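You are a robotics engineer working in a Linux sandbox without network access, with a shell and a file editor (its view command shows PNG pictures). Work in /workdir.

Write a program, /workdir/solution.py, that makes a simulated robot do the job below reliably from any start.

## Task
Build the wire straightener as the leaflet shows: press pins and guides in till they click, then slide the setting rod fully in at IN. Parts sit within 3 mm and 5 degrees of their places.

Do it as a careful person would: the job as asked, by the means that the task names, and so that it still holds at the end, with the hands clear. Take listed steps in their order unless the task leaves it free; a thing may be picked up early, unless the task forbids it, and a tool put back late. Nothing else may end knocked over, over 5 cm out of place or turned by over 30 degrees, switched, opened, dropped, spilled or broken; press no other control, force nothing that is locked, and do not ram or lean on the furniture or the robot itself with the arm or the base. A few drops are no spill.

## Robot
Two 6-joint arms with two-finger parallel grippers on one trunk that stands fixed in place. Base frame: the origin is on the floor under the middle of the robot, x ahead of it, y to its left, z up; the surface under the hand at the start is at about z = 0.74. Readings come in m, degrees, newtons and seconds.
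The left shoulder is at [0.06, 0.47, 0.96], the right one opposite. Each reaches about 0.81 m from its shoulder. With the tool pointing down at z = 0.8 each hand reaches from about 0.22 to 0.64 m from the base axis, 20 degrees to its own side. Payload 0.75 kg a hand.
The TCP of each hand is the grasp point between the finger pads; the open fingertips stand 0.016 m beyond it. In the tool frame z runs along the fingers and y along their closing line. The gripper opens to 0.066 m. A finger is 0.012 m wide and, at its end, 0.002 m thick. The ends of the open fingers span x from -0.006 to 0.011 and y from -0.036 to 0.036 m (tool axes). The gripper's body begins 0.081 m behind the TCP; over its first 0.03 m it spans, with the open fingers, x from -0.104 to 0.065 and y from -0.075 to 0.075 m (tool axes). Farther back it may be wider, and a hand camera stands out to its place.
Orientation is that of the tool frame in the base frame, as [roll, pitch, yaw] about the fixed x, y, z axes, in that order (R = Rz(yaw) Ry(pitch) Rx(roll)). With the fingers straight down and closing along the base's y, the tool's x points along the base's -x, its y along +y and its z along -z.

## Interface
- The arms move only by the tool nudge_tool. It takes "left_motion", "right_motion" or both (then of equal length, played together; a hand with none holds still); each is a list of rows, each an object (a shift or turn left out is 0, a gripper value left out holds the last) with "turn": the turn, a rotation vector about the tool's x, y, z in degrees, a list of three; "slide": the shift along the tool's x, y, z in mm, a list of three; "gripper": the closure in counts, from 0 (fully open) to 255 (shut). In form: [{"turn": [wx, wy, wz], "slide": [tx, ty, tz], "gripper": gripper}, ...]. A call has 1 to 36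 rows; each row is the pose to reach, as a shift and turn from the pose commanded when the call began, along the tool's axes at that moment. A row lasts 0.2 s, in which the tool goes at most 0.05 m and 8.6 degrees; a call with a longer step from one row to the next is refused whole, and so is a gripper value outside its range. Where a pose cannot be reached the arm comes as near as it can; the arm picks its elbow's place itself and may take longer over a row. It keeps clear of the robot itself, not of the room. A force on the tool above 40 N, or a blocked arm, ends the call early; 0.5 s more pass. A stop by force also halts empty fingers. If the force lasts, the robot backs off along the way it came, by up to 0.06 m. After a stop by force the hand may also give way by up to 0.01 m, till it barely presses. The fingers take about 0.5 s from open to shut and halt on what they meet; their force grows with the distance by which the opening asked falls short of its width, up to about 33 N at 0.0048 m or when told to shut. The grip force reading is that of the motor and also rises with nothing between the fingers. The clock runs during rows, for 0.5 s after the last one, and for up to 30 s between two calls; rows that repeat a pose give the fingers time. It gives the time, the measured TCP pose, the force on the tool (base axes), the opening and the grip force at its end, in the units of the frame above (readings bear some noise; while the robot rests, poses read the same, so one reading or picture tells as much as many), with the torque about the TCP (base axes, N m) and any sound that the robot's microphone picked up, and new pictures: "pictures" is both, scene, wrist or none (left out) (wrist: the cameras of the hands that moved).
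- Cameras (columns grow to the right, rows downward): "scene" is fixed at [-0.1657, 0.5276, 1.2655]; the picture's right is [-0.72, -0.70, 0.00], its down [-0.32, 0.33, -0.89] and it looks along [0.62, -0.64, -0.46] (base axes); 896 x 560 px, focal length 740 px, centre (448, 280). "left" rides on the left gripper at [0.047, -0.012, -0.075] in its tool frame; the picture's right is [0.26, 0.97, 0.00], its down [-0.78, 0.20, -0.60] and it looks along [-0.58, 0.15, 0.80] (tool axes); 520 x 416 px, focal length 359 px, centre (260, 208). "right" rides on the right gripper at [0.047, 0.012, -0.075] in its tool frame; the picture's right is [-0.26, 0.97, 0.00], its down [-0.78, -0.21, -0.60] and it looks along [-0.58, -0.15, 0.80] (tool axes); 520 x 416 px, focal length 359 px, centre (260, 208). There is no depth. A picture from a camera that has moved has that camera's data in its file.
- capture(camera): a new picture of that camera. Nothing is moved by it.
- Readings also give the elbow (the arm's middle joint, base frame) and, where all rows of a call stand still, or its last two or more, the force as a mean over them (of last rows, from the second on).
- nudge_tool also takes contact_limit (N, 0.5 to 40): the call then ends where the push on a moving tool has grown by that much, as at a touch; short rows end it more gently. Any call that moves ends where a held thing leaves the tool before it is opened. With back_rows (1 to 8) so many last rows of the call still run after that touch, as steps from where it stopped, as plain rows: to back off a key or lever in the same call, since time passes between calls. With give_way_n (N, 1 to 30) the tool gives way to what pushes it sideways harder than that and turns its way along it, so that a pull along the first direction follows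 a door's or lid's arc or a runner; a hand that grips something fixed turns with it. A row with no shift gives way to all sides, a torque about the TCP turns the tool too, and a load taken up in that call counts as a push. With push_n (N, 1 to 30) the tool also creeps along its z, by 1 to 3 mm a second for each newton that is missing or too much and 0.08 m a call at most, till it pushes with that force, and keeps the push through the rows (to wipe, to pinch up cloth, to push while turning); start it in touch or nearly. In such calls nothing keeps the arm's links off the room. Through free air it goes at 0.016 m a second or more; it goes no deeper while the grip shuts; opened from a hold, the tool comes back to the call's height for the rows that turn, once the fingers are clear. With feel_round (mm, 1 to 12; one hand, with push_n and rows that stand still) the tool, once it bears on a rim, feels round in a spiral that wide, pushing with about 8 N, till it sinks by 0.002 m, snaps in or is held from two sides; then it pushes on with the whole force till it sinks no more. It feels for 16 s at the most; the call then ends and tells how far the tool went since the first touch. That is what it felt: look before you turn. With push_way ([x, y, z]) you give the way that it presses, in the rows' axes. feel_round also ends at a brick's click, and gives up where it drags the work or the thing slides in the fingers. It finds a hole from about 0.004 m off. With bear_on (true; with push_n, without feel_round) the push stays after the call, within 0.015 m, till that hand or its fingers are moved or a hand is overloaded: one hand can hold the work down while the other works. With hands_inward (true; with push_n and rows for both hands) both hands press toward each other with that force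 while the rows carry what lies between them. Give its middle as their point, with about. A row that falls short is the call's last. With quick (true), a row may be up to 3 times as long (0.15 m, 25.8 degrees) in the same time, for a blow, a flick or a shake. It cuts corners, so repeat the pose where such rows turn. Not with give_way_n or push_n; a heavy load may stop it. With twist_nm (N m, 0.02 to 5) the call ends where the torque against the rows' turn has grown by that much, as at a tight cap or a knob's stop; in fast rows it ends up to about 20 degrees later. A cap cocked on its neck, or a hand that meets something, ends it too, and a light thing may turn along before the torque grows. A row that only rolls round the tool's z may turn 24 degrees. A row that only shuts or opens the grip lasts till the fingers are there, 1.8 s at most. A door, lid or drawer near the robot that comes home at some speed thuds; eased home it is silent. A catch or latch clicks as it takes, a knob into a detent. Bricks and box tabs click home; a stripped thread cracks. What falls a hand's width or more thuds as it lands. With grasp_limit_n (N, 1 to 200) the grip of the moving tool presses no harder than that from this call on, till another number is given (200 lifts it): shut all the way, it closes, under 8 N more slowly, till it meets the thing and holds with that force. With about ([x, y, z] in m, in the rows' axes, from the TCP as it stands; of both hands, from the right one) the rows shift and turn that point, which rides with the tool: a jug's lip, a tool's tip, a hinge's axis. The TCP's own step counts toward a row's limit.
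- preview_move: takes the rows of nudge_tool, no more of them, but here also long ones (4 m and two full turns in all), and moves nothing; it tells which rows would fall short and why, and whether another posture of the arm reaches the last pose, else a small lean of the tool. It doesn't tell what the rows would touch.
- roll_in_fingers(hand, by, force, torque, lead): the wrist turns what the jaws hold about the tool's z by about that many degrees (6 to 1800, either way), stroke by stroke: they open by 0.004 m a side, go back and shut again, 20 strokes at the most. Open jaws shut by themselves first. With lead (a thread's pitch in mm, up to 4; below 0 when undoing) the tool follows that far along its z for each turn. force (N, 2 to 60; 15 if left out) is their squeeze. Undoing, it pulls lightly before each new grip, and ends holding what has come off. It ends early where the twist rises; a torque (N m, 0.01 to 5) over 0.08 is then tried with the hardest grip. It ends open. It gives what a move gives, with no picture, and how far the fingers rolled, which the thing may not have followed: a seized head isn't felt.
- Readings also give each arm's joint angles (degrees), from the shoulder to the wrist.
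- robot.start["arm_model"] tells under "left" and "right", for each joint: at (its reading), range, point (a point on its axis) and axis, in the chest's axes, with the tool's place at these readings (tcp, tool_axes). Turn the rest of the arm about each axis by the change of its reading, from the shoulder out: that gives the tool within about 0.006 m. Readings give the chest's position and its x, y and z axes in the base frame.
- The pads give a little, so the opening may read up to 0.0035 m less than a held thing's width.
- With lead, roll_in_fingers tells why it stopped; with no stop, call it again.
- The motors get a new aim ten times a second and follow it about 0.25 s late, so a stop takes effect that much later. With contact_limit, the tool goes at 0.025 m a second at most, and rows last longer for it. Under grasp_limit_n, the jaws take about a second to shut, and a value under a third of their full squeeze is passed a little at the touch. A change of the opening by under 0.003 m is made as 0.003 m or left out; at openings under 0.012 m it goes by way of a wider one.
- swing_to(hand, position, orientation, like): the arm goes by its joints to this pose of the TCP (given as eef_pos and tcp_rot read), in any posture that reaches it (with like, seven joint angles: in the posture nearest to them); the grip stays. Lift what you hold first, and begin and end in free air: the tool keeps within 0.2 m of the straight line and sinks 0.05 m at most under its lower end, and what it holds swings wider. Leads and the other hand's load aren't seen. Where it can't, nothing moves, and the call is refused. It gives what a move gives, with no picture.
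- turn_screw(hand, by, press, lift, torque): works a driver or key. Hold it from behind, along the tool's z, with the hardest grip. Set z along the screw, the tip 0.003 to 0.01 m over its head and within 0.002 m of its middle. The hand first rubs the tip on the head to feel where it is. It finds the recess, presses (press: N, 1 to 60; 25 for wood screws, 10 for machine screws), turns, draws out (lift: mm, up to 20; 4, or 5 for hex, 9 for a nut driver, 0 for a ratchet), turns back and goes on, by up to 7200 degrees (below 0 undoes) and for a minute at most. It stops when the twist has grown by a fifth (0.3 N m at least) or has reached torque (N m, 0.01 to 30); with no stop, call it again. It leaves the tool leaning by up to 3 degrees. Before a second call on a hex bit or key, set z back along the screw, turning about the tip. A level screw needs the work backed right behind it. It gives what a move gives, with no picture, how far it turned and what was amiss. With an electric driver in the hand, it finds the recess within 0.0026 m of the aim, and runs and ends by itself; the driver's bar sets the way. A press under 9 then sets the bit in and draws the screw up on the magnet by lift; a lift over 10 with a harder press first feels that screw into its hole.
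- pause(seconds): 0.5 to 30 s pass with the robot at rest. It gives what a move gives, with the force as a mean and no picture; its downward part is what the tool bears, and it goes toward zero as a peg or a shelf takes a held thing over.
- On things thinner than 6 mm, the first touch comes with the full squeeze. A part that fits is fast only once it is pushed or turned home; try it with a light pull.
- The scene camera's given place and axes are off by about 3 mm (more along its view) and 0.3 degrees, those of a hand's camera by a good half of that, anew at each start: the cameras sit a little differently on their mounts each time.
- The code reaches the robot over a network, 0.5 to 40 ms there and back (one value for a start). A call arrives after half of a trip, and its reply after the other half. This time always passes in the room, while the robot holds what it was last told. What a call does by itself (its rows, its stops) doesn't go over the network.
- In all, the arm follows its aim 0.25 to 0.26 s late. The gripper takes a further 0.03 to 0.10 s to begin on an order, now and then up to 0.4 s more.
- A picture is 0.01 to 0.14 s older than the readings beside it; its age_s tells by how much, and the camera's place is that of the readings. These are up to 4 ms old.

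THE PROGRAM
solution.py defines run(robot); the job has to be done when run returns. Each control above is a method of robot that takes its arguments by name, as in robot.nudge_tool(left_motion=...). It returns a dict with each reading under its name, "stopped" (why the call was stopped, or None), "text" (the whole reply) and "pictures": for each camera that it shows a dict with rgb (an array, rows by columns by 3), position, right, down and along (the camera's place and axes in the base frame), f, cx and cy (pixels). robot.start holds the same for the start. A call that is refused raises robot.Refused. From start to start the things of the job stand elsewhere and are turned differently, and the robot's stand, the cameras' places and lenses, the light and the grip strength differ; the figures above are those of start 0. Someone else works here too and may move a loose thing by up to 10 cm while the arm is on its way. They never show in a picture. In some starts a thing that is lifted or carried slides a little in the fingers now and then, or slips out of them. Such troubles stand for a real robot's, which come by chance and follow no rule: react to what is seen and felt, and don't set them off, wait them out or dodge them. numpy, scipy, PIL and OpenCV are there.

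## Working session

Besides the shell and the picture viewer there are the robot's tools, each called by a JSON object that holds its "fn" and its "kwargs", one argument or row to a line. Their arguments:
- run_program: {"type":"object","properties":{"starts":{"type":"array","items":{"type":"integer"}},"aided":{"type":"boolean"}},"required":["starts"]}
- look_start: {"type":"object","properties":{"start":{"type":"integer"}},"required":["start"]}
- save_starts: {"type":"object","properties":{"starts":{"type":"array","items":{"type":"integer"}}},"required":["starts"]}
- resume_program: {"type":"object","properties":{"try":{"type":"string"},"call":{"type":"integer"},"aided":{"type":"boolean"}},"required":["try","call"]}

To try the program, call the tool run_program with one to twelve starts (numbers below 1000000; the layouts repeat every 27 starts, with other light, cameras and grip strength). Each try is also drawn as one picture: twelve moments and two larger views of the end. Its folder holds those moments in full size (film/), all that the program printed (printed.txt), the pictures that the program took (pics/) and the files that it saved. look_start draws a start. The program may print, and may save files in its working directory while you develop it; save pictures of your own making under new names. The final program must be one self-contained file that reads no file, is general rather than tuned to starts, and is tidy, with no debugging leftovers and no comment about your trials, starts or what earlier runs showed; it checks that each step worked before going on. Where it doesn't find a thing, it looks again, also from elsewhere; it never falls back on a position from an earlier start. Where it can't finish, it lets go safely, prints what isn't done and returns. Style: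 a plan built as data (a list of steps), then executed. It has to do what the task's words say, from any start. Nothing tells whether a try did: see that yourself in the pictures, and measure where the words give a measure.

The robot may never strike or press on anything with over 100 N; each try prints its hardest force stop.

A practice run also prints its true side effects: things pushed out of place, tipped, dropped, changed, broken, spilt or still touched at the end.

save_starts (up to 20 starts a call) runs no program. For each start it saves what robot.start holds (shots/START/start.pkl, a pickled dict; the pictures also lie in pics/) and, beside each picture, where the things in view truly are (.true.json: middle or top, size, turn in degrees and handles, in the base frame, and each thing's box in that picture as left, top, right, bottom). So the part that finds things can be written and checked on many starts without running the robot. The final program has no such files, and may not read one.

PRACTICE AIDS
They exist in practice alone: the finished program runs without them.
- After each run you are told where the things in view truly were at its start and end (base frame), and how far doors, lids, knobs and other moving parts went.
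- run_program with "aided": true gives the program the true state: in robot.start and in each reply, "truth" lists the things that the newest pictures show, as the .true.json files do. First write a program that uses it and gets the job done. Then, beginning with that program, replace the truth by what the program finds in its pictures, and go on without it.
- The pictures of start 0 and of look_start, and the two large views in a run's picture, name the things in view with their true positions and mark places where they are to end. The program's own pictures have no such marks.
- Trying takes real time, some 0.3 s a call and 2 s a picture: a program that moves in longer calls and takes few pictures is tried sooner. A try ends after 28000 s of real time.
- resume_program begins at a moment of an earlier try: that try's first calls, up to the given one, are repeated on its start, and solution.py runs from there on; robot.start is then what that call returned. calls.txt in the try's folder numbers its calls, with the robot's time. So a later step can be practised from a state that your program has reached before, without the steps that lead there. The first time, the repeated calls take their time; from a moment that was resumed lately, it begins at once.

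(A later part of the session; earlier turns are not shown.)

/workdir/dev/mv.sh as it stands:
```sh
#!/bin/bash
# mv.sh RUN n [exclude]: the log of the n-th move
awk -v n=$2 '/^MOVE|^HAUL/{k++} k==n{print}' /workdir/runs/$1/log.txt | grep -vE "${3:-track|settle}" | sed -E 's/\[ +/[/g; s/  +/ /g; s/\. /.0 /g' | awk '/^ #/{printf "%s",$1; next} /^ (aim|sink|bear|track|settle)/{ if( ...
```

{"fn": "run_program", "kwargs": {
  "starts": [1043,1039,1042,1051,1026,1031,1034,1047,1049,1052],
  "aided": false
}}

```text
start 1043: the program ran to its end; ended at 1934 s after 984 calls; force stops 0; side effects: straightener pin0 on the floor; picture: runs/026_start1043/film.png
truly, at the start (base frame, m): orange straightener bed middle [0.486, 0.145, 0.751], turned 86.0 degrees; long bronze bush middle [0.565, 0.234, 0.75], turned 57.0 degrees; white grooved roller middle [0.668, 0.394, 0.747], turned 89.0 degrees; long bronze bush middle [0.553, 0.424, 0.748], turned -179.0 degrees; white grooved roller middle [0.467, 0.283, 0.763], turned -143.0 degrees; long bronze bush middle [0.452, 0.432, 0.75], turned -87.0 degrees; white grooved roller middle [0.341, 0.425, 0.747], turned -47.0 degrees; long bronze bush middle [0.305, 0.234, 0.75], turned -7.0 degrees; white grooved roller middle [0.642, 0.161, 0.747], turned -67.0 degrees; long bronze bush middle [0.56, 0.333, 0.766], turned 66.0 degrees; white grooved roller middle [0.607, 0.35, 0.763], turned 99.0 degrees; red-handled setting rod middle [0.37, 0.143, 0.77], turned -179.0 degrees; steel axle pin middle [0.322, -0.004, 0.749], turned 143.0 degrees; steel axle pin middle [0.363, -0.165, 0.749], turned -34.0 degrees; steel axle pin middle [0.444, -0.012, 0.764], turned 53.0 degrees; steel axle pin middle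 [0.436, -0.157, 0.749], turned -59.0 degrees
truly, at the end (base frame, m): orange straightener bed middle [0.486, 0.145, 0.751], turned 86.0 degrees; white grooved roller middle [0.469, 0.146, 0.769], turned 101.0 degrees; long bronze bush middle [0.465, 0.096, 0.768], turned -2.0 degrees; white grooved roller middle [0.502, 0.119, 0.769], turned 148.0 degrees; white grooved roller middle [0.473, 0.196, 0.769], turned 161.0 degrees; white grooved roller middle [0.465, 0.096, 0.769], turned 8.0 degrees; white grooved roller middle [0.506, 0.168, 0.769], turned -15.0 degrees; red-handled setting rod middle [0.37, 0.143, 0.77], turned -179.0 degrees; steel axle pin middle [0.314, -0.125, 0.009], turned -116.0 degrees; steel axle pin middle [0.473, 0.196, 0.768], turned 5.0 degrees; steel axle pin middle [0.505, 0.168, 0.768], turned 67.0 degrees; steel axle pin middle [0.469, 0.146, 0.769], turned -136.0 degrees; steel axle pin middle [0.502, 0.119, 0.768], turned -93.0 degrees; brass wire guide middle [0.54, -0.052, 0.762], turned -134.0 degrees; brass wire guide middle [0.569, 0.041, 0.746], turned -77.0 degrees; aluminium bearing bridge middle [0.395, -0.455, 0.764], turned -90.0 degrees
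Not done: press the five axle pins in till they click (1 left).
Not done: press the two wire guides in till they click (2 left).
Not done: make sure that all pins and guides have clicked.
Not done: slide the setting rod fully in at IN.
Not done: make sure that the rod has lifted no pin or guide.

start 1039: the program ran to its end; ended at 1288 s after 868 calls; force stops 0; side effects: none; picture: runs/026_start1039/film.png
truly, at the start (base frame, m): orange straightener bed middle [0.496, -0.001, 0.751], turned -85.0 degrees; long bronze bush middle [0.271, 0.289, 0.75], turned -106.0 degrees; white grooved roller middle [0.32, 0.27, 0.747], turned -167.0 degrees; long bronze bush middle [0.452, 0.208, 0.766], turned 25.0 degrees; white grooved roller middle [0.619, 0.238, 0.747], turned -173.0 degrees; long bronze bush middle [0.283, -0.081, 0.75], turned 144.0 degrees; white grooved roller middle [0.554, 0.162, 0.763], turned -11.0 degrees; long bronze bush middle [0.376, 0.084, 0.75], turned 82.0 degrees; white grooved roller middle [0.271, 0.028, 0.747], turned -131.0 degrees; long bronze bush middle [0.266, 0.108, 0.75], turned 157.0 degrees; white grooved roller middle [0.566, 0.267, 0.757], turned -1.0 degrees; red-handled setting rod middle [0.344, -0.007, 0.77], turned 180.0 degrees; steel axle pin middle [0.332, -0.162, 0.764], turned 158.0 degrees; steel axle pin middle [0.311, -0.303, 0.749], turned -122.0 degrees; steel axle pin middle [0.394, -0.162, 0.764], turned 53.0 degrees; steel axle pin middle [0.45, -0.311, 0.749], turned -5.0 degrees
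truly, at the end (base frame, m): orange straightener bed middle [0.496, -0.001, 0.751], turned -85.0 degrees; white grooved roller middle [0.477, 0.022, 0.769], turned -14.0 degrees; white grooved roller middle [0.481, -0.028, 0.769], turned 158.0 degrees; white grooved roller middle [0.509, 0.05, 0.769], turned -40.0 degrees; white grooved roller middle [0.518, -0.05, 0.769], turned -83.0 degrees; white grooved roller middle [0.514, 0.0, 0.769], turned -141.0 degrees; red-handled setting rod middle [0.495, 0.01, 0.769], turned -175.0 degrees; steel axle pin middle [0.514, 0.0, 0.768], turned -59.0 degrees; steel axle pin middle [0.481, -0.028, 0.768], turned -147.0 degrees; steel axle pin middle [0.518, -0.049, 0.769], turned 54.0 degrees; steel axle pin middle [0.477, 0.022, 0.768], turned -147.0 degrees; steel axle pin middle [0.509, 0.05, 0.768], turned 3.0 degrees; brass wire guide middle [0.489, 0.077, 0.765], turned 95.0 degrees; brass wire guide middle [0.504, -0.08, 0.765], turned -85.0 degrees; yellow timer cam middle [0.379, -0.451, 0.763], turned -72.0 degrees; white top bearing middle [0.38, -0.387, 0.756], turned 34.0 degrees
The wire straightener is built; 7 of its 7 pins and guides were heard to click.

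start 1042: the program ran to its end; ended at 1790 s after 1121 calls; force stops 2, the hardest at 40 N; side effects: none; picture: runs/026_start1042/film.png
truly, at the start (base frame, m): orange straightener bed middle [0.542, -0.009, 0.751], turned -62.0 degrees; long bronze bush middle [0.319, 0.136, 0.75], turned -112.0 degrees; white grooved roller middle [0.429, 0.275, 0.747], turned -23.0 degrees; long bronze bush middle [0.304, -0.011, 0.75], turned 35.0 degrees; white grooved roller middle [0.43, 0.152, 0.763], turned -144.0 degrees; long bronze bush middle [0.351, 0.095, 0.748], turned -172.0 degrees; white grooved roller middle [0.546, 0.266, 0.755], turned -87.0 degrees; long bronze bush middle [0.671, 0.284, 0.75], turned 178.0 degrees; white grooved roller middle [0.651, 0.164, 0.757], turned 11.0 degrees; long bronze bush middle [0.554, 0.204, 0.766], turned 0.0 degrees; white grooved roller middle [0.354, 0.236, 0.763], turned 42.0 degrees; red-handled setting rod middle [0.394, -0.007, 0.77], turned 180.0 degrees; steel axle pin middle [0.338, -0.188, 0.749], turned -72.0 degrees; steel axle pin middle [0.414, -0.297, 0.749], turned -56.0 degrees; steel axle pin middle [0.444, -0.105, 0.749], turned 143.0 degrees; steel axle pin middle [0.444, -0.228, 0.764], turned -75.0 degrees
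truly, at the end (base frame, m): orange straightener bed middle [0.542, -0.009, 0.751], turned -62.0 degrees; white grooved roller middle [0.534, 0.043, 0.769], turned -105.0 degrees; white grooved roller middle [0.538, -0.04, 0.769], turned 162.0 degrees; white grooved roller middle [0.581, -0.045, 0.769], turned 156.0 degrees; white grooved roller middle [0.515, 0.004, 0.769], turned 39.0 degrees; white grooved roller middle [0.558, -0.001, 0.769], turned -73.0 degrees; red-handled setting rod middle [0.537, 0.001, 0.769], turned -152.0 degrees; steel axle pin middle [0.534, 0.043, 0.768], turned -119.0 degrees; steel axle pin middle [0.538, -0.039, 0.768], turned -69.0 degrees; steel axle pin middle [0.515, 0.005, 0.768], turned -123.0 degrees; steel axle pin middle [0.581, -0.045, 0.768], turned 126.0 degrees; steel axle pin middle [0.557, -0.001, 0.768], turned -26.0 degrees; brass wire guide middle [0.505, 0.061, 0.765], turned 118.0 degrees; brass wire guide middle [0.579, -0.079, 0.765], turned -62.0 degrees; red timer cam middle [0.368, -0.388, 0.762], turned -101.0 degrees; flanged bronze bush middle [0.37, -0.453, 0.754], turned -84.0 degrees
The wire straightener is built; 7 of its 7 pins and guides were heard to click.

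start 1051: the program ran to its end; ended at 1424 s after 992 calls; force stops 0; side effects: none; picture: runs/026_start1051/film.png
truly, at the start (base frame, m): orange straightener bed middle [0.551, 0.039, 0.751], turned -80.0 degrees; long bronze bush middle [0.314, 0.097, 0.75], turned 81.0 degrees; white grooved roller middle [0.348, 0.151, 0.755], turned -120.0 degrees; long bronze bush middle [0.466, 0.165, 0.766], turned -164.0 degrees; white grooved roller middle [0.652, 0.112, 0.747], turned 3.0 degrees; long bronze bush middle [0.499, -0.114, 0.75], turned 2.0 degrees; white grooved roller middle [0.311, 0.319, 0.747], turned -69.0 degrees; long bronze bush middle [0.63, -0.047, 0.75], turned 68.0 degrees; white grooved roller middle [0.342, 0.242, 0.757], turned 121.0 degrees; long bronze bush middle [0.685, 0.311, 0.75], turned -125.0 degrees; white grooved roller middle [0.436, 0.227, 0.763], turned -28.0 degrees; red-handled setting rod middle [0.394, 0.043, 0.77], turned 180.0 degrees; steel axle pin middle [0.32, -0.06, 0.749], turned 119.0 degrees; steel axle pin middle [0.328, -0.19, 0.749], turned -99.0 degrees; steel axle pin middle [0.475, -0.156, 0.764], turned 46.0 degrees; steel axle pin middle [0.467, -0.221, 0.764], turned -82.0 degrees
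truly, at the end (base frame, m): orange straightener bed middle [0.551, 0.039, 0.751], turned -80.0 degrees; white grooved roller middle [0.577, -0.008, 0.769], turned -70.0 degrees; long bronze bush middle [0.56, 0.091, 0.768], turned -177.0 degrees; white grooved roller middle [0.529, 0.06, 0.769], turned 35.0 degrees; white grooved roller middle [0.538, 0.011, 0.769], turned 142.0 degrees; white grooved roller middle [0.568, 0.041, 0.769], turned -73.0 degrees; white grooved roller middle [0.56, 0.091, 0.769], turned 121.0 degrees; red-handled setting rod middle [0.549, 0.05, 0.769], turned -170.0 degrees; steel axle pin middle [0.56, 0.091, 0.769], turned -143.0 degrees; steel axle pin middle [0.568, 0.042, 0.768], turned -132.0 degrees; steel axle pin middle [0.538, 0.011, 0.769], turned 155.0 degrees; steel axle pin middle [0.576, -0.008, 0.768], turned 52.0 degrees; steel axle pin middle [0.53, 0.06, 0.768], turned 107.0 degrees; brass wire guide middle [0.538, 0.117, 0.765], turned 100.0 degrees; brass wire guide middle [0.564, -0.039, 0.765], turned -80.0 degrees; flanged bronze bush middle [0.37, -0.403, 0.754], turned -84.0 degrees
The wire straightener is built; 7 of its 7 pins and guides were heard to click.

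start 1026: the program ran to its end; ended at 1555 s after 1047 calls; force stops 0; side effects: none; picture: runs/026_start1026/film.png
truly, at the start (base frame, m): orange straightener bed middle [0.548, -0.02, 0.751], turned -1.0 degrees; long bronze bush middle [0.346, -0.147, 0.75], turned 4.0 degrees; white grooved roller middle [0.316, 0.092, 0.747], turned -154.0 degrees; long bronze bush middle [0.566, 0.197, 0.766], turned -163.0 degrees; white grooved roller middle [0.384, 0.281, 0.747], turned -119.0 degrees; long bronze bush middle [0.54, 0.112, 0.75], turned -98.0 degrees; white grooved roller middle [0.378, 0.198, 0.763], turned 83.0 degrees; long bronze bush middle [0.359, 0.097, 0.748], turned -2.0 degrees; white grooved roller middle [0.584, 0.088, 0.747], turned 86.0 degrees; long bronze bush middle [0.573, -0.092, 0.75], turned 128.0 degrees; white grooved roller middle [0.518, 0.213, 0.763], turned -70.0 degrees; red-handled setting rod middle [0.404, -0.005, 0.77], turned -176.0 degrees; steel axle pin middle [0.335, -0.103, 0.749], turned -87.0 degrees; steel axle pin middle [0.308, -0.212, 0.749], turned -178.0 degrees; steel axle pin middle [0.45, -0.164, 0.764], turned 50.0 degrees; steel axle pin middle [0.418, -0.311, 0.749], turned 28.0 degrees
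truly, at the end (base frame, m): orange straightener bed middle [0.534, -0.02, 0.751], turned -50.0 degrees; white grooved roller middle [0.537, -0.05, 0.769], turned 127.0 degrees; white grooved roller middle [0.548, -0.008, 0.769], turned 104.0 degrees; white grooved roller middle [0.58, -0.047, 0.769], turned 170.0 degrees; white grooved roller middle [0.516, 0.03, 0.769], turned 159.0 degrees; white grooved roller middle [0.505, -0.012, 0.769], turned -20.0 degrees; red-handled setting rod middle [0.527, -0.012, 0.769], turned -140.0 degrees; steel axle pin middle [0.547, -0.009, 0.768], turned 90.0 degrees; steel axle pin middle [0.579, -0.047, 0.768], turned 163.0 degrees; steel axle pin middle [0.537, -0.05, 0.768], turned -111.0 degrees; steel axle pin middle [0.515, 0.03, 0.768], turned -166.0 degrees; steel axle pin middle [0.505, -0.012, 0.768], turned 70.0 degrees; brass wire guide middle [0.585, -0.08, 0.765], turned 130.0 degrees; brass wire guide middle [0.483, 0.041, 0.765], turned -50.0 degrees; red timer cam middle [0.368, -0.388, 0.762], turned -101.0 degrees; flanged bronze bush middle [0.37, -0.453, 0.754], turned -84.0 degrees
The wire straightener is built; 7 of its 7 pins and guides were heard to click.

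start 1031: the program ran to its end; ended at 1453 s after 983 calls; force stops 0; side effects: none; picture: runs/026_start1031/film.png
truly, at the start (base frame, m): orange straightener bed middle [0.58, -0.117, 0.751], turned -102.0 degrees; long bronze bush middle [0.298, 0.062, 0.75], turned -152.0 degrees; white grooved roller middle [0.349, 0.0, 0.747], turned -70.0 degrees; long bronze bush middle [0.454, -0.087, 0.75], turned -155.0 degrees; white grooved roller middle [0.468, -0.198, 0.747], turned -104.0 degrees; long bronze bush middle [0.535, 0.011, 0.75], turned 92.0 degrees; white grooved roller middle [0.458, 0.115, 0.763], turned -21.0 degrees; long bronze bush middle [0.391, 0.106, 0.766], turned 156.0 degrees; white grooved roller middle [0.309, 0.122, 0.747], turned -11.0 degrees; long bronze bush middle [0.528, 0.091, 0.766], turned 170.0 degrees; white grooved roller middle [0.63, 0.162, 0.755], turned 16.0 degrees; red-handled setting rod middle [0.394, -0.107, 0.77], turned 180.0 degrees; steel axle pin middle [0.338, -0.269, 0.749], turned 77.0 degrees; steel axle pin middle [0.43, -0.413, 0.749], turned -5.0 degrees; steel axle pin middle [0.444, -0.262, 0.764], turned 53.0 degrees; steel axle pin middle [0.444, -0.328, 0.764], turned -75.0 degrees
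truly, at the end (base frame, m): orange straightener bed middle [0.539, -0.122, 0.751], turned -77.0 degrees; white grooved roller middle [0.557, -0.118, 0.769], turned -27.0 degrees; white grooved roller middle [0.545, -0.069, 0.769], turned 39.0 degrees; white grooved roller middle [0.517, -0.102, 0.769], turned -67.0 degrees; white grooved roller middle [0.568, -0.167, 0.769], turned -23.0 degrees; white grooved roller middle [0.528, -0.15, 0.769], turned -102.0 degrees; red-handled setting rod middle [0.537, -0.111, 0.769], turned -167.0 degrees; steel axle pin middle [0.528, -0.15, 0.768], turned -174.0 degrees; steel axle pin middle [0.517, -0.101, 0.768], turned 173.0 degrees; steel axle pin middle [0.567, -0.167, 0.768], turned 83.0 degrees; steel axle pin middle [0.545, -0.069, 0.768], turned 159.0 degrees; steel axle pin middle [0.556, -0.118, 0.768], turned -89.0 degrees; brass wire guide middle [0.557, -0.199, 0.765], turned -77.0 degrees; brass wire guide middle [0.522, -0.045, 0.765], turned 103.0 degrees; red timer cam middle [0.368, -0.488, 0.762], turned -101.0 degrees; white top bearing middle [0.43, -0.487, 0.756], turned 34.0 degrees
The wire straightener is built; 7 of its 7 pins and guides were heard to click.

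start 1034: the program ran to its end; ended at 1602 s after 1068 calls; force stops 0; side effects: none; picture: runs/026_start1034/film.png
truly, at the start (base frame, m): orange straightener bed middle [0.522, 0.009, 0.751], turned 107.0 degrees; long bronze bush middle [0.653, 0.229, 0.75], turned -29.0 degrees; white grooved roller middle [0.474, 0.158, 0.763], turned -59.0 degrees; long bronze bush middle [0.438, 0.292, 0.75], turned 135.0 degrees; white grooved roller middle [0.386, 0.269, 0.757], turned 0.0 degrees; long bronze bush middle [0.51, -0.122, 0.75], turned -38.0 degrees; white grooved roller middle [0.552, 0.245, 0.763], turned -111.0 degrees; long bronze bush middle [0.417, -0.018, 0.75], turned 155.0 degrees; white grooved roller middle [0.278, 0.082, 0.747], turned 70.0 degrees; long bronze bush middle [0.609, 0.047, 0.75], turned -165.0 degrees; white grooved roller middle [0.404, 0.054, 0.747], turned 23.0 degrees; red-handled setting rod middle [0.344, -0.007, 0.77], turned -180.0 degrees; steel axle pin middle [0.272, -0.129, 0.749], turned -97.0 degrees; steel axle pin middle [0.307, -0.296, 0.749], turned -171.0 degrees; steel axle pin middle [0.387, -0.121, 0.749], turned -170.0 degrees; steel axle pin middle [0.385, -0.29, 0.749], turned 95.0 degrees
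truly, at the end (base frame, m): orange straightener bed middle [0.46, 0.007, 0.751], turned 119.0 degrees; white grooved roller middle [0.421, 0.043, 0.769], turned 96.0 degrees; white grooved roller middle [0.488, -0.006, 0.769], turned 80.0 degrees; white grooved roller middle [0.464, 0.038, 0.769], turned -40.0 degrees; white grooved roller middle [0.445, -0.001, 0.769], turned 8.0 degrees; white grooved roller middle [0.469, -0.045, 0.769], turned 13.0 degrees; red-handled setting rod middle [0.465, -0.002, 0.769], turned -151.0 degrees; steel axle pin middle [0.487, -0.006, 0.768], turned -111.0 degrees; steel axle pin middle [0.463, 0.038, 0.768], turned -120.0 degrees; steel axle pin middle [0.421, 0.043, 0.768], turned 180.0 degrees; steel axle pin middle [0.469, -0.045, 0.768], turned -71.0 degrees; steel axle pin middle [0.445, -0.001, 0.768], turned -83.0 degrees; brass wire guide middle [0.498, -0.062, 0.765], turned -61.0 degrees; brass wire guide middle [0.422, 0.077, 0.765], turned -61.0 degrees; yellow timer cam middle [0.379, -0.451, 0.763], turned -72.0 degrees; white top bearing middle [0.38, -0.387, 0.756], turned 34.0 degrees
The wire straightener is built; 7 of its 7 pins and guides were heard to click.

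start 1047: the program ran to its end; ended at 1283 s after 872 calls; force stops 0; side effects: none; picture: runs/026_start1047/film.png
truly, at the start (base frame, m): orange straightener bed middle [0.498, -0.006, 0.751], turned -82.0 degrees; long bronze bush middle [0.395, -0.016, 0.75], turned -27.0 degrees; white grooved roller middle [0.58, 0.092, 0.747], turned -179.0 degrees; long bronze bush middle [0.474, 0.207, 0.766], turned 35.0 degrees; white grooved roller middle [0.272, -0.095, 0.747], turned 31.0 degrees; long bronze bush middle [0.294, 0.024, 0.75], turned 68.0 degrees; white grooved roller middle [0.358, 0.292, 0.747], turned -45.0 degrees; long bronze bush middle [0.531, 0.258, 0.766], turned 168.0 degrees; white grooved roller middle [0.309, 0.201, 0.763], turned 87.0 degrees; long bronze bush middle [0.445, 0.098, 0.748], turned -86.0 degrees; white grooved roller middle [0.478, 0.289, 0.747], turned 65.0 degrees; red-handled setting rod middle [0.344, -0.007, 0.77], turned 180.0 degrees; steel axle pin middle [0.332, -0.162, 0.764], turned 158.0 degrees; steel axle pin middle [0.308, -0.286, 0.749], turned 11.0 degrees; steel axle pin middle [0.394, -0.162, 0.764], turned 53.0 degrees; steel axle pin middle [0.394, -0.228, 0.764], turned -75.0 degrees
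truly, at the end (base frame, m): orange straightener bed middle [0.498, -0.006, 0.751], turned -82.0 degrees; white grooved roller middle [0.477, 0.016, 0.769], turned 179.0 degrees; white grooved roller middle [0.522, -0.053, 0.769], turned -146.0 degrees; white grooved roller middle [0.508, 0.045, 0.769], turned 180.0 degrees; white grooved roller middle [0.515, -0.004, 0.769], turned -37.0 degrees; long bronze bush middle [0.477, 0.016, 0.768], turned 54.0 degrees; white grooved roller middle [0.484, -0.034, 0.769], turned 130.0 degrees; red-handled setting rod middle [0.496, 0.005, 0.769], turned -172.0 degrees; steel axle pin middle [0.522, -0.053, 0.768], turned 148.0 degrees; steel axle pin middle [0.477, 0.016, 0.769], turned -95.0 degrees; steel axle pin middle [0.515, -0.004, 0.768], turned -90.0 degrees; steel axle pin middle [0.508, 0.046, 0.768], turned 135.0 degrees; steel axle pin middle [0.484, -0.033, 0.768], turned -72.0 degrees; brass wire guide middle [0.509, -0.085, 0.765], turned 98.0 degrees; brass wire guide middle [0.487, 0.072, 0.765], turned 98.0 degrees; yellow timer cam middle [0.379, -0.451, 0.763], turned -72.0 degrees
The wire straightener is built; 7 of its 7 pins and guides were heard to click.

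start 1049: the program ran to its end; ended at 1412 s after 985 calls; force stops 0; side effects: none; picture: runs/026_start1049/film.png
truly, at the start (base frame, m): orange straightener bed middle [0.54, -0.055, 0.751], turned -90.0 degrees; long bronze bush middle [0.54, 0.185, 0.766], turned 79.0 degrees; white grooved roller middle [0.308, 0.049, 0.747], turned -19.0 degrees; long bronze bush middle [0.306, 0.153, 0.75], turned -71.0 degrees; white grooved roller middle [0.431, 0.168, 0.763], turned 86.0 degrees; long bronze bush middle [0.3, -0.117, 0.75], turned 161.0 degrees; white grooved roller middle [0.688, 0.221, 0.747], turned 90.0 degrees; long bronze bush middle [0.4, 0.224, 0.75], turned 162.0 degrees; white grooved roller middle [0.571, 0.23, 0.747], turned 15.0 degrees; long bronze bush middle [0.657, 0.14, 0.75], turned 7.0 degrees; white grooved roller middle [0.318, 0.2, 0.747], turned 55.0 degrees; red-handled setting rod middle [0.408, -0.061, 0.77], turned 178.0 degrees; steel axle pin middle [0.346, -0.155, 0.749], turned 87.0 degrees; steel axle pin middle [0.337, -0.293, 0.749], turned 171.0 degrees; steel axle pin middle [0.468, -0.16, 0.749], turned -124.0 degrees; steel axle pin middle [0.479, -0.31, 0.764], turned -78.0 degrees
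truly, at the end (base frame, m): orange straightener bed middle [0.54, -0.055, 0.751], turned -90.0 degrees; white grooved roller middle [0.557, -0.105, 0.769], turned -61.0 degrees; white grooved roller middle [0.558, -0.005, 0.769], turned -67.0 degrees; white grooved roller middle [0.522, -0.08, 0.769], turned -55.0 degrees; white grooved roller middle [0.558, -0.055, 0.769], turned -96.0 degrees; white grooved roller middle [0.522, -0.03, 0.769], turned 141.0 degrees; red-handled setting rod middle [0.54, -0.044, 0.769], turned 180.0 degrees; steel axle pin middle [0.523, -0.03, 0.768], turned -150.0 degrees; steel axle pin middle [0.557, -0.055, 0.768], turned -149.0 degrees; steel axle pin middle [0.523, -0.08, 0.768], turned -58.0 degrees; steel axle pin middle [0.557, -0.005, 0.768], turned 160.0 degrees; steel axle pin middle [0.557, -0.105, 0.768], turned -115.0 degrees; brass wire guide middle [0.54, 0.024, 0.765], turned 90.0 degrees; brass wire guide middle [0.54, -0.134, 0.765], turned 90.0 degrees; red timer cam middle [0.368, -0.438, 0.762], turned -101.0 degrees; white top bearing middle [0.43, -0.437, 0.756], turned 34.0 degrees
The wire straightener is built; 7 of its 7 pins and guides were heard to click.

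start 1052: the program ran to its end; ended at 1317 s after 896 calls; force stops 0; side effects: none; picture: runs/026_start1052/film.png
truly, at the start (base frame, m): orange straightener bed middle [0.477, 0.057, 0.751], turned -79.0 degrees; long bronze bush middle [0.546, 0.268, 0.766], turned 179.0 degrees; white grooved roller middle [0.276, 0.033, 0.747], turned 87.0 degrees; long bronze bush middle [0.505, 0.201, 0.766], turned -173.0 degrees; white grooved roller middle [0.316, 0.256, 0.763], turned -152.0 degrees; long bronze bush middle [0.4, -0.053, 0.75], turned 106.0 degrees; white grooved roller middle [0.448, 0.331, 0.747], turned 142.0 degrees; long bronze bush middle [0.572, 0.038, 0.75], turned -20.0 degrees; white grooved roller middle [0.361, 0.322, 0.747], turned -76.0 degrees; long bronze bush middle [0.512, 0.287, 0.766], turned 82.0 degrees; white grooved roller middle [0.447, 0.205, 0.763], turned -16.0 degrees; red-handled setting rod middle [0.343, 0.045, 0.77], turned -176.0 degrees; steel axle pin middle [0.332, -0.112, 0.764], turned 158.0 degrees; steel axle pin middle [0.306, -0.26, 0.749], turned 135.0 degrees; steel axle pin middle [0.394, -0.112, 0.764], turned 53.0 degrees; steel axle pin middle [0.432, -0.221, 0.749], turned 0.0 degrees
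truly, at the end (base frame, m): orange straightener bed middle [0.477, 0.057, 0.751], turned -79.0 degrees; white grooved roller middle [0.485, 0.11, 0.769], turned -152.0 degrees; white grooved roller middle [0.504, 0.011, 0.769], turned 16.0 degrees; white grooved roller middle [0.495, 0.061, 0.769], turned -84.0 degrees; white grooved roller middle [0.456, 0.078, 0.769], turned -154.0 degrees; white grooved roller middle [0.465, 0.029, 0.769], turned -155.0 degrees; red-handled setting rod middle [0.475, 0.068, 0.769], turned -169.0 degrees; steel axle pin middle [0.504, 0.012, 0.768], turned 175.0 degrees; steel axle pin middle [0.465, 0.029, 0.769], turned -58.0 degrees; steel axle pin middle [0.494, 0.061, 0.768], turned -61.0 degrees; steel axle pin middle [0.456, 0.079, 0.768], turned -2.0 degrees; steel axle pin middle [0.485, 0.11, 0.768], turned 157.0 degrees; brass wire guide middle [0.493, -0.02, 0.765], turned -79.0 degrees; brass wire guide middle [0.462, 0.135, 0.765], turned 101.0 degrees; yellow timer cam middle [0.379, -0.401, 0.763], turned -72.0 degrees; flanged bronze bush middle [0.32, -0.403, 0.754], turned -84.0 degrees
The wire straightener is built; 7 of its 7 pins and guides were heard to click.
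```

View /workdir/runs/026_start1043/film.png

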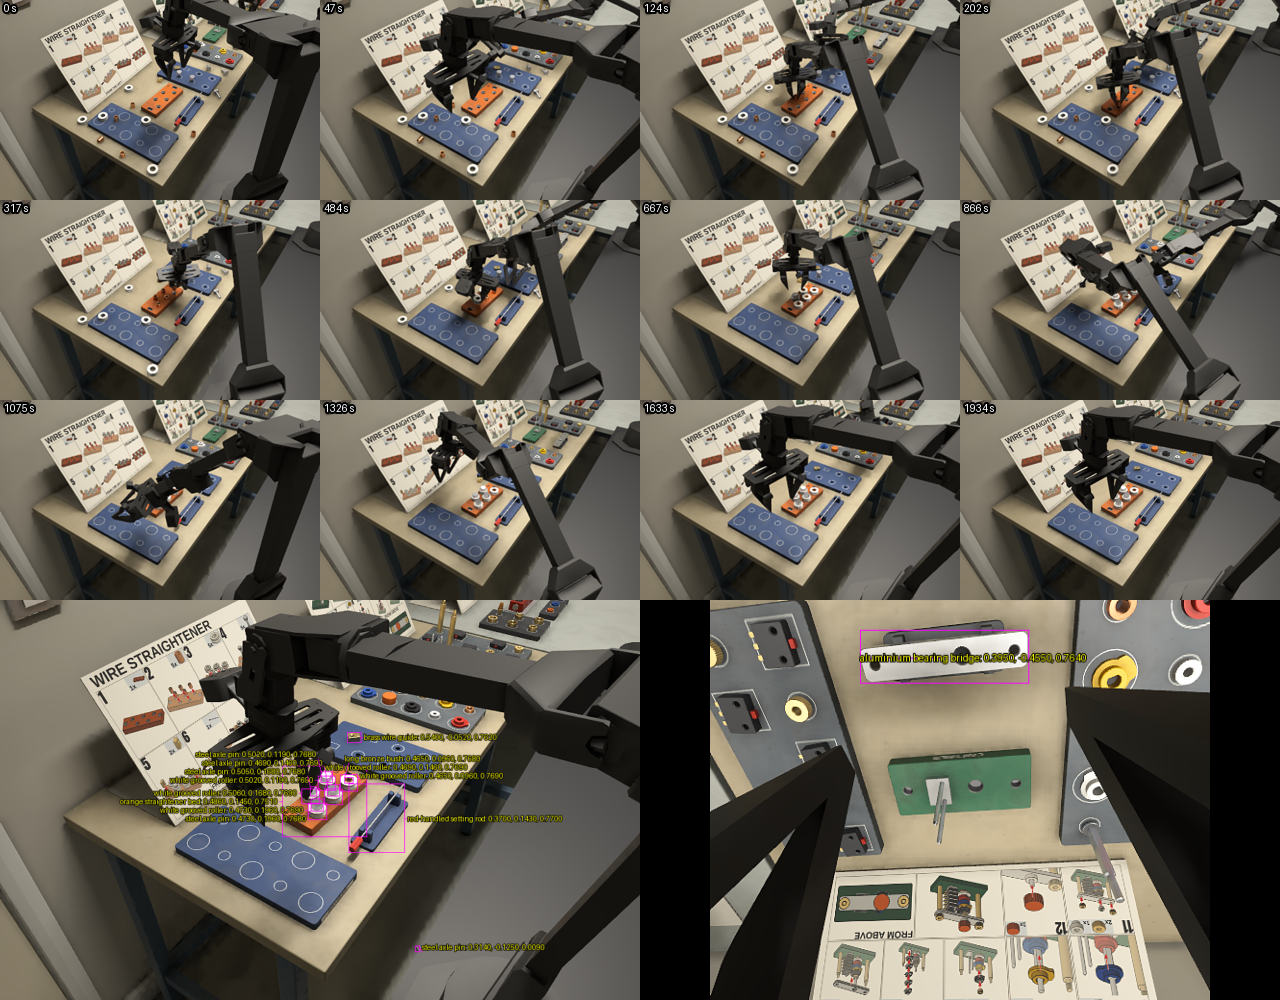

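```bash
cd /workdir; cp solution.py old/v24/solution_final.py; ls runs/026_start1043 runs/026_start1043/film; ls runs/026_start1043/pics | grep png | tr '\n' ' ' | cut -c1-6000; tail -3 runs/026_start1043/calls.txt
```

```text
runs/026_start1043:
calls.txt
film
film.png
pics
printed.txt
solution.py

runs/026_start1043/film:
00_0s.png
01_47s.png
02_124s.png
03_202s.png
04_317s.png
05_484s.png
06_667s.png
07_866s.png
08_1075s.png
09_1326s.png
10_1633s.png
11_1934s.png
000_left.png 000_right.png 000_scene.png 003_scene.png 004_left.png 005_left.png 007_left.png 008_left.png 009_left.png 011_left.png 012_left.png 013_left.png 015_left.png 017_left.png 021_right.png 022_right.png 024_right.png 025_right.png 026_right.png 028_right.png 029_right.png 031_right.png 032_right.png 034_right.png 039_left.png 047_left.png 049_left.png 053_left.png 054_right.png 072_left.png 073_right.png 078_left.png 086_left.png 089_left.png 092_left.png 093_right.png 1000_left.png 1002_right.png 1003_right.png 1004_right.png 1006_left.png 1007_left.png 1009_left.png 1011_right.png 1012_right.png 1013_right.png 1016_left.png 1018_left.png 1019_left.png 1020_left.png 1021_left.png 1022_left.png 1023_left.png 1024_left.png 1025_left.png 1026_left.png 1029_right.png 1030_right.png 1031_right.png 1032_right.png 1033_right.png 1034_right.png 1035_right.png 1036_right.png 1038_right.png 1039_right.png 1041_left.png 1043_left.png 1044_left.png 1046_right.png 1047_right.png 1048_right.png 108_left.png 109_right.png 114_left.png 120_left.png 122_left.png 125_left.png 126_right.png 142_left.png 143_right.png 147_left.png 150_left.png 151_left.png 152_left.png 153_left.png 155_left.png 156_left.png 159_left.png 166_left.png 167_left.png 171_left.png 172_right.png 195_left.png 196_right.png 201_left.png 209_left.png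 211_left.png 215_left.png 216_right.png 232_left.png 233_right.png 237_left.png 249_left.png 253_left.png 256_left.png 257_right.png 279_left.png 280_right.png 284_left.png 291_left.png 292_left.png 295_left.png 296_right.png 320_left.png 321_right.png 325_left.png 332_left.png 334_left.png 337_left.png 338_right.png 360_left.png 361_right.png 365_left.png 372_left.png 373_left.png 377_left.png 378_right.png 392_left.png 393_right.png 397_left.png 403_left.png 404_left.png 408_left.png 409_right.png 422_left.png 423_right.png 427_left.png 434_left.png 435_left.png 438_left.png 439_right.png 460_left.png 461_right.png 464_left.png 489_left.png 500_left.png 502_left.png 505_left.png 506_right.png 529_left.png 530_right.png 533_left.png 557_left.png 563_left.png 564_left.png 568_left.png 569_right.png 592_left.png 593_right.png 597_left.png 619_right.png 627_right.png 630_right.png 634_right.png 635_left.png 663_right.png 664_left.png 669_left.png 695_right.png 709_right.png 713_left.png 714_left.png 715_left.png 719_right.png 720_right.png 721_right.png 723_left.png 724_left.png 725_left.png 727_left.png 728_left.png 729_left.png 730_left.png 731_left.png 732_left.png 733_left.png 736_right.png 737_right.png 738_right.png 740_right.png 741_right.png 742_right.png 743_right.png 744_right.png 745_right.png 746_right.png 748_left.png 750_left.png 751_left.png 752_left.png 753_left.png 755_left.png 756_left.png 757_left.png 758_left.png 759_left.png 761_left.png 762_left.png 763_left.png 765_right.png 767_right.png 768_right.png 769_right.png 770_right.png 771_right.png 772_right.png 773_right.png 774_right.png 775_right.png 778_left.png 780_left.png 781_left.png 782_left.png 783_left.png 785_left.png 786_left.png 787_left.png 788_left.png 789_left.png 790_left.png 791_left.png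 792_left.png 794_right.png 795_right.png 796_right.png 797_right.png 798_right.png 799_right.png 800_right.png 802_right.png 804_right.png 805_right.png 808_left.png 809_left.png 810_left.png 811_left.png 812_left.png 813_left.png 814_left.png 815_left.png 816_left.png 818_left.png 819_left.png 820_left.png 821_left.png 824_right.png 825_right.png 826_right.png 827_right.png 828_right.png 829_right.png 831_right.png 832_right.png 833_right.png 834_right.png 836_left.png 837_left.png 838_left.png 839_left.png 841_left.png 842_left.png 843_left.png 844_left.png 845_left.png 847_left.png 848_left.png 849_left.png 850_left.png 853_right.png 854_right.png 855_right.png 856_right.png 858_right.png 859_right.png 860_right.png 861_right.png 862_right.png 863_right.png 865_left.png 866_left.png 867_left.png 868_left.png 870_left.png 871_left.png 872_left.png 873_left.png 875_left.png 876_left.png 877_left.png 878_left.png 879_left.png 881_right.png 882_right.png 884_right.png 885_right.png 886_right.png 887_right.png 888_right.png 889_right.png 890_right.png 891_right.png 894_left.png 898_left.png 902_left.png 903_left.png 904_left.png 905_left.png 906_left.png 908_left.png 909_left.png 910_left.png 912_left.png 913_left.png 914_left.png 915_left.png 916_left.png 917_left.png 918_left.png 919_left.png 922_right.png 923_right.png 924_right.png 925_right.png 926_right.png 927_right.png 928_right.png 930_right.png 931_right.png 933_right.png 936_left.png 937_left.png 938_left.png 940_right.png 941_right.png 942_right.png 944_left.png 945_left.png 946_left.png 947_left.png 948_left.png 950_left.png 951_left.png 952_left.png 953_left.png 954_left.png 956_right.png 958_right.png 959_right.png 961_right.png 962_right.png 963_right.png 964_right.png 965_right.png 966_right.png 967_right.png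 969_left.png 970_left.png 971_left.png 974_right.png 976_right.png 977_right.png 979_left.png 980_left.png 981_left.png 983_right.png 985_right.png 986_right.png 988_left.png 989_left.png 990_left.png 992_right.png 993_right.png 995_right.png 998_left.png 999_left.png 
982 1928.4 s nudge_tool
983 1931.0 s nudge_tool
984 1934.1 s nudge_tool
```

```bash
cd /workdir; python - <<'E'
import cv2,numpy as np
d='runs/026_start1043/pics/'
names=['000_right','664_left','669_left','695_right','709_right','713_left','719_right','720_right']
ims=[]
for n in names:
    im=cv2.imread(d+n+'.png'); cv2.putText(im,n,(5,20),0,.7,(0,255,255),2); ims.append(cv2.resize(im,(480,384)))
cv2.imwrite('dbg/a.png',np.vstack([np.hstack(ims[:4]),np.hstack(ims[4:])]))
E
sed -n 688,716p runs/026_start1043/calls.txt; cat runs/026_start1043/pics/709_right.json; dev/mv.sh 025_start1016 15 'sink|aim|search' 260 | head -14
```

```text
688 1030.7 s nudge_tool
689 1032.9 s nudge_tool
690 1035.3 s nudge_tool
691 1037.4 s nudge_tool
692 1039.6 s nudge_tool
693 1042.1 s nudge_tool
694 1046.1 s nudge_tool
695 1053.7 s nudge_tool
696 1054.5 s swing_to
697 1060.6 s nudge_tool
698 1063.6 s nudge_tool
699 1072.2 s nudge_tool
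700 1075.0 s nudge_tool
701 1076.7 s nudge_tool
702 1078.6 s nudge_tool
703 1080.7 s nudge_tool
704 1082.9 s nudge_tool
705 1087.1 s nudge_tool
706 1087.9 s swing_to
707 1091.1 s nudge_tool
708 1093.7 s nudge_tool
709 1095.7 s nudge_tool
710 1100.1 s nudge_tool
711 1102.7 s nudge_tool
712 1103.5 s swing_to
713 1107.1 s nudge_tool
714 1108.8 s nudge_tool
715 1110.4 s nudge_tool
716 1112.2 s nudge_tool
{"position": [0.4183, -0.1124, 0.8192], "right": [-0.7328, -0.6459, -0.214], "down": [-0.2391, -0.0501, 0.9697], "along": [-0.637, 0.7617, -0.1177], "f": 358.8, "cx": 260.0, "cy": 208.0, "age_s": 0.037}
MOVE pin right [324.1 0.1 748.8] final worth 12.2 tilt 47 t 893 
 refit pin [-0.7 -0.7 -0.9] 0.61 41 #218
 track [1.0 -0.2 -1.3] [0.0 0.1 -0.1 0.2 0.2 0.1] [1.8, 1.6, 2.6] | [-0.1 2.3 1.2] [0.0 0.2 -0.5 -0.1 0.4 0.3] [-3.7, -4.0, 3.8] | [-2.3 -5.7 -2.3] [-0.0 0.3 -0.0 -0.1 0.2 0.1] [-5.5, -4.1, 7.8]
 settle [-2.3 -5.7 -2.3] | [-2.3 -6.0 -1.9] | [-2.6 -4.7 -1.7] | [-1.6 0.3 0.1] | [-1.7 -0.0 -0.0 ]
 gripped 20.6 of 21.6 from 29.6 [-1.7 -0.0 -0.0 ] 
 gauge [-3.7 1.4 -3.1 0.4 0.3 0.3] 0.70 0.70 32 #219
 gauge [-0.6 -0.5 1.8 -0.1 0.2 -0.0 ] 0.69 0.69 31 #220
 bed [-0.1 -0.6 0.7 -0.0 -0.3 0.0 ] 0.77 237 #221
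 post across 0.96 shown 1.00 at 180 room 45 of 526 
 gauge [0.3 0.3 -1.1 0.1 0.3 0.1] 0.73 0.73 30 #222
 cross 0.00 [-34 -2 13 27 38 45 41 31 20 10 -21] [-0.3 2.2 0.9] 0.73 32 0.85 60 #223
 bed [-0.0 -0.2 0.6 -0.4 -0.5 -0.2] 0.72 230 #224
 bed [0.4 0.5 0.6 -0.1 0.1 0.3] 0.77 394 #225
```

View /workdir/dbg/a.png

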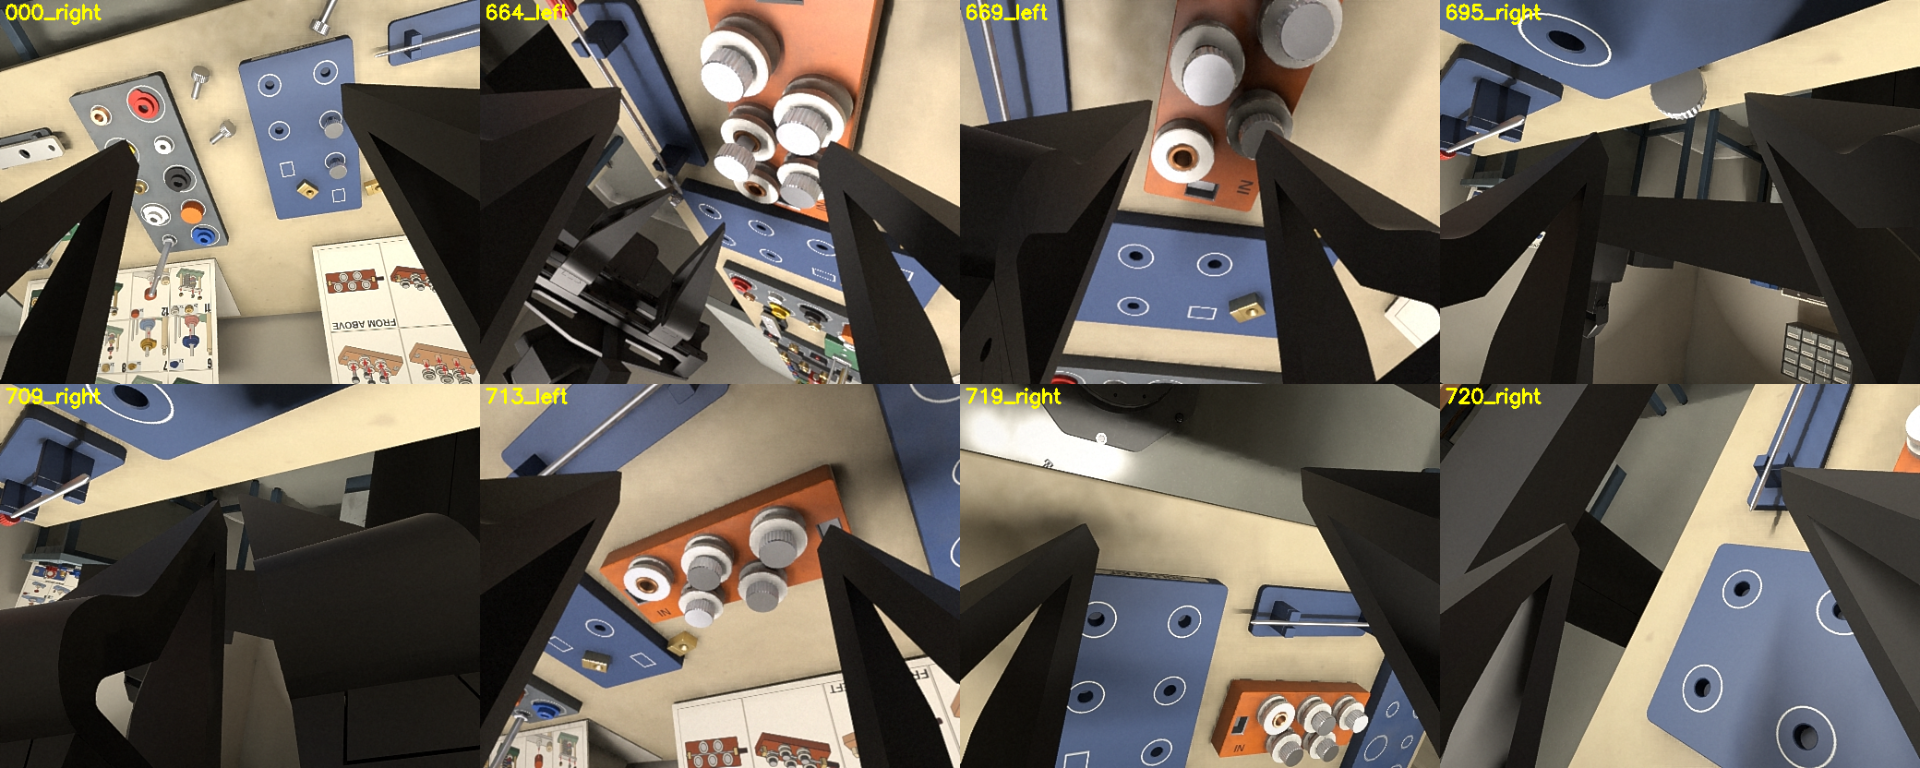

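```bash
cd /workdir; grep capture runs/026_start1043/calls.txt | awk '{printf "%s ",$1}'; echo; sed -n 622,672p runs/026_start1043/calls.txt | awk '{printf "%s:%s:%s  ",$1,$2,substr($4,1,3)}'; echo; cat runs/026_start1043/pics/695_right.json; echo; cat runs/026_start1043/printed.txt | head -5; python - <<'E'
import cv2,numpy as np
d='/workdir/runs/026_start1043/pics/'
ims=[cv2.resize(cv2.imread(d+n+'.png'),None,fx=1.7,fy=1.7,interpolation=cv2.INTER_CUBIC) for n in ('695_right','709_right')]
cv2.imwrite('/workdir/dbg/a.png',np.hstack(ims))
E
```

```text
3 40 41 58 74 75 89 103 104 119 143 144 167 184 185 201 222 223 245 259 260 284 299 300 322 337 338 352 366 367 381 395 396 417 460 461 484 521 522 545 585 586 614 
622:899.3:nud  623:900.2:nud  624:901.2:nud  625:902.1:nud  626:903.0:nud  627:904.0:nud  628:904.9:nud  629:905.8:nud  630:906.7:nud  631:907.7:nud  632:908.6:nud  633:909.5:nud  634:910.5:nud  635:911.2:nud  636:912.2:nud  637:913.1:nud  638:914.1:nud  639:915.0:nud  640:916.5:nud  641:918.1:swi  642:921.1:nud  643:922.0:nud  644:926.8:nud  645:927.9:nud  646:929.2:nud  647:930.5:nud  648:931.7:nud  649:932.4:nud  650:933.1:nud  651:933.9:nud  652:934.6:nud  653:935.5:nud  654:936.4:nud  655:937.2:nud  656:938.1:nud  657:939.6:nud  658:941.2:nud  659:942.0:swi  660:946.5:nud  661:947.6:nud  662:949.9:nud  663:955.2:nud  664:958.3:nud  665:965.4:nud  666:966.5:nud  667:969.3:nud  668:973.1:nud  669:976.0:nud  670:987.2:nud  671:989.1:nud  672:992.7:nud  
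{"position": [0.4175, -0.1075, 0.8091], "right": [-0.7358, -0.6481, -0.1961], "down": [-0.2319, -0.0308, 0.9723], "along": [-0.6362, 0.7609, -0.1276], "f": 358.8, "cx": 260.0, "cy": 208.0, "age_s": 0.05}
Not done: press the five axle pins in till they click (1 left).
Not done: press the two wire guides in till they click (2 left).
Not done: make sure that all pins and guides have clicked.
Not done: slide the setting rod fully in at IN.
Not done: make sure that the rod has lifted no pin or guide.
```

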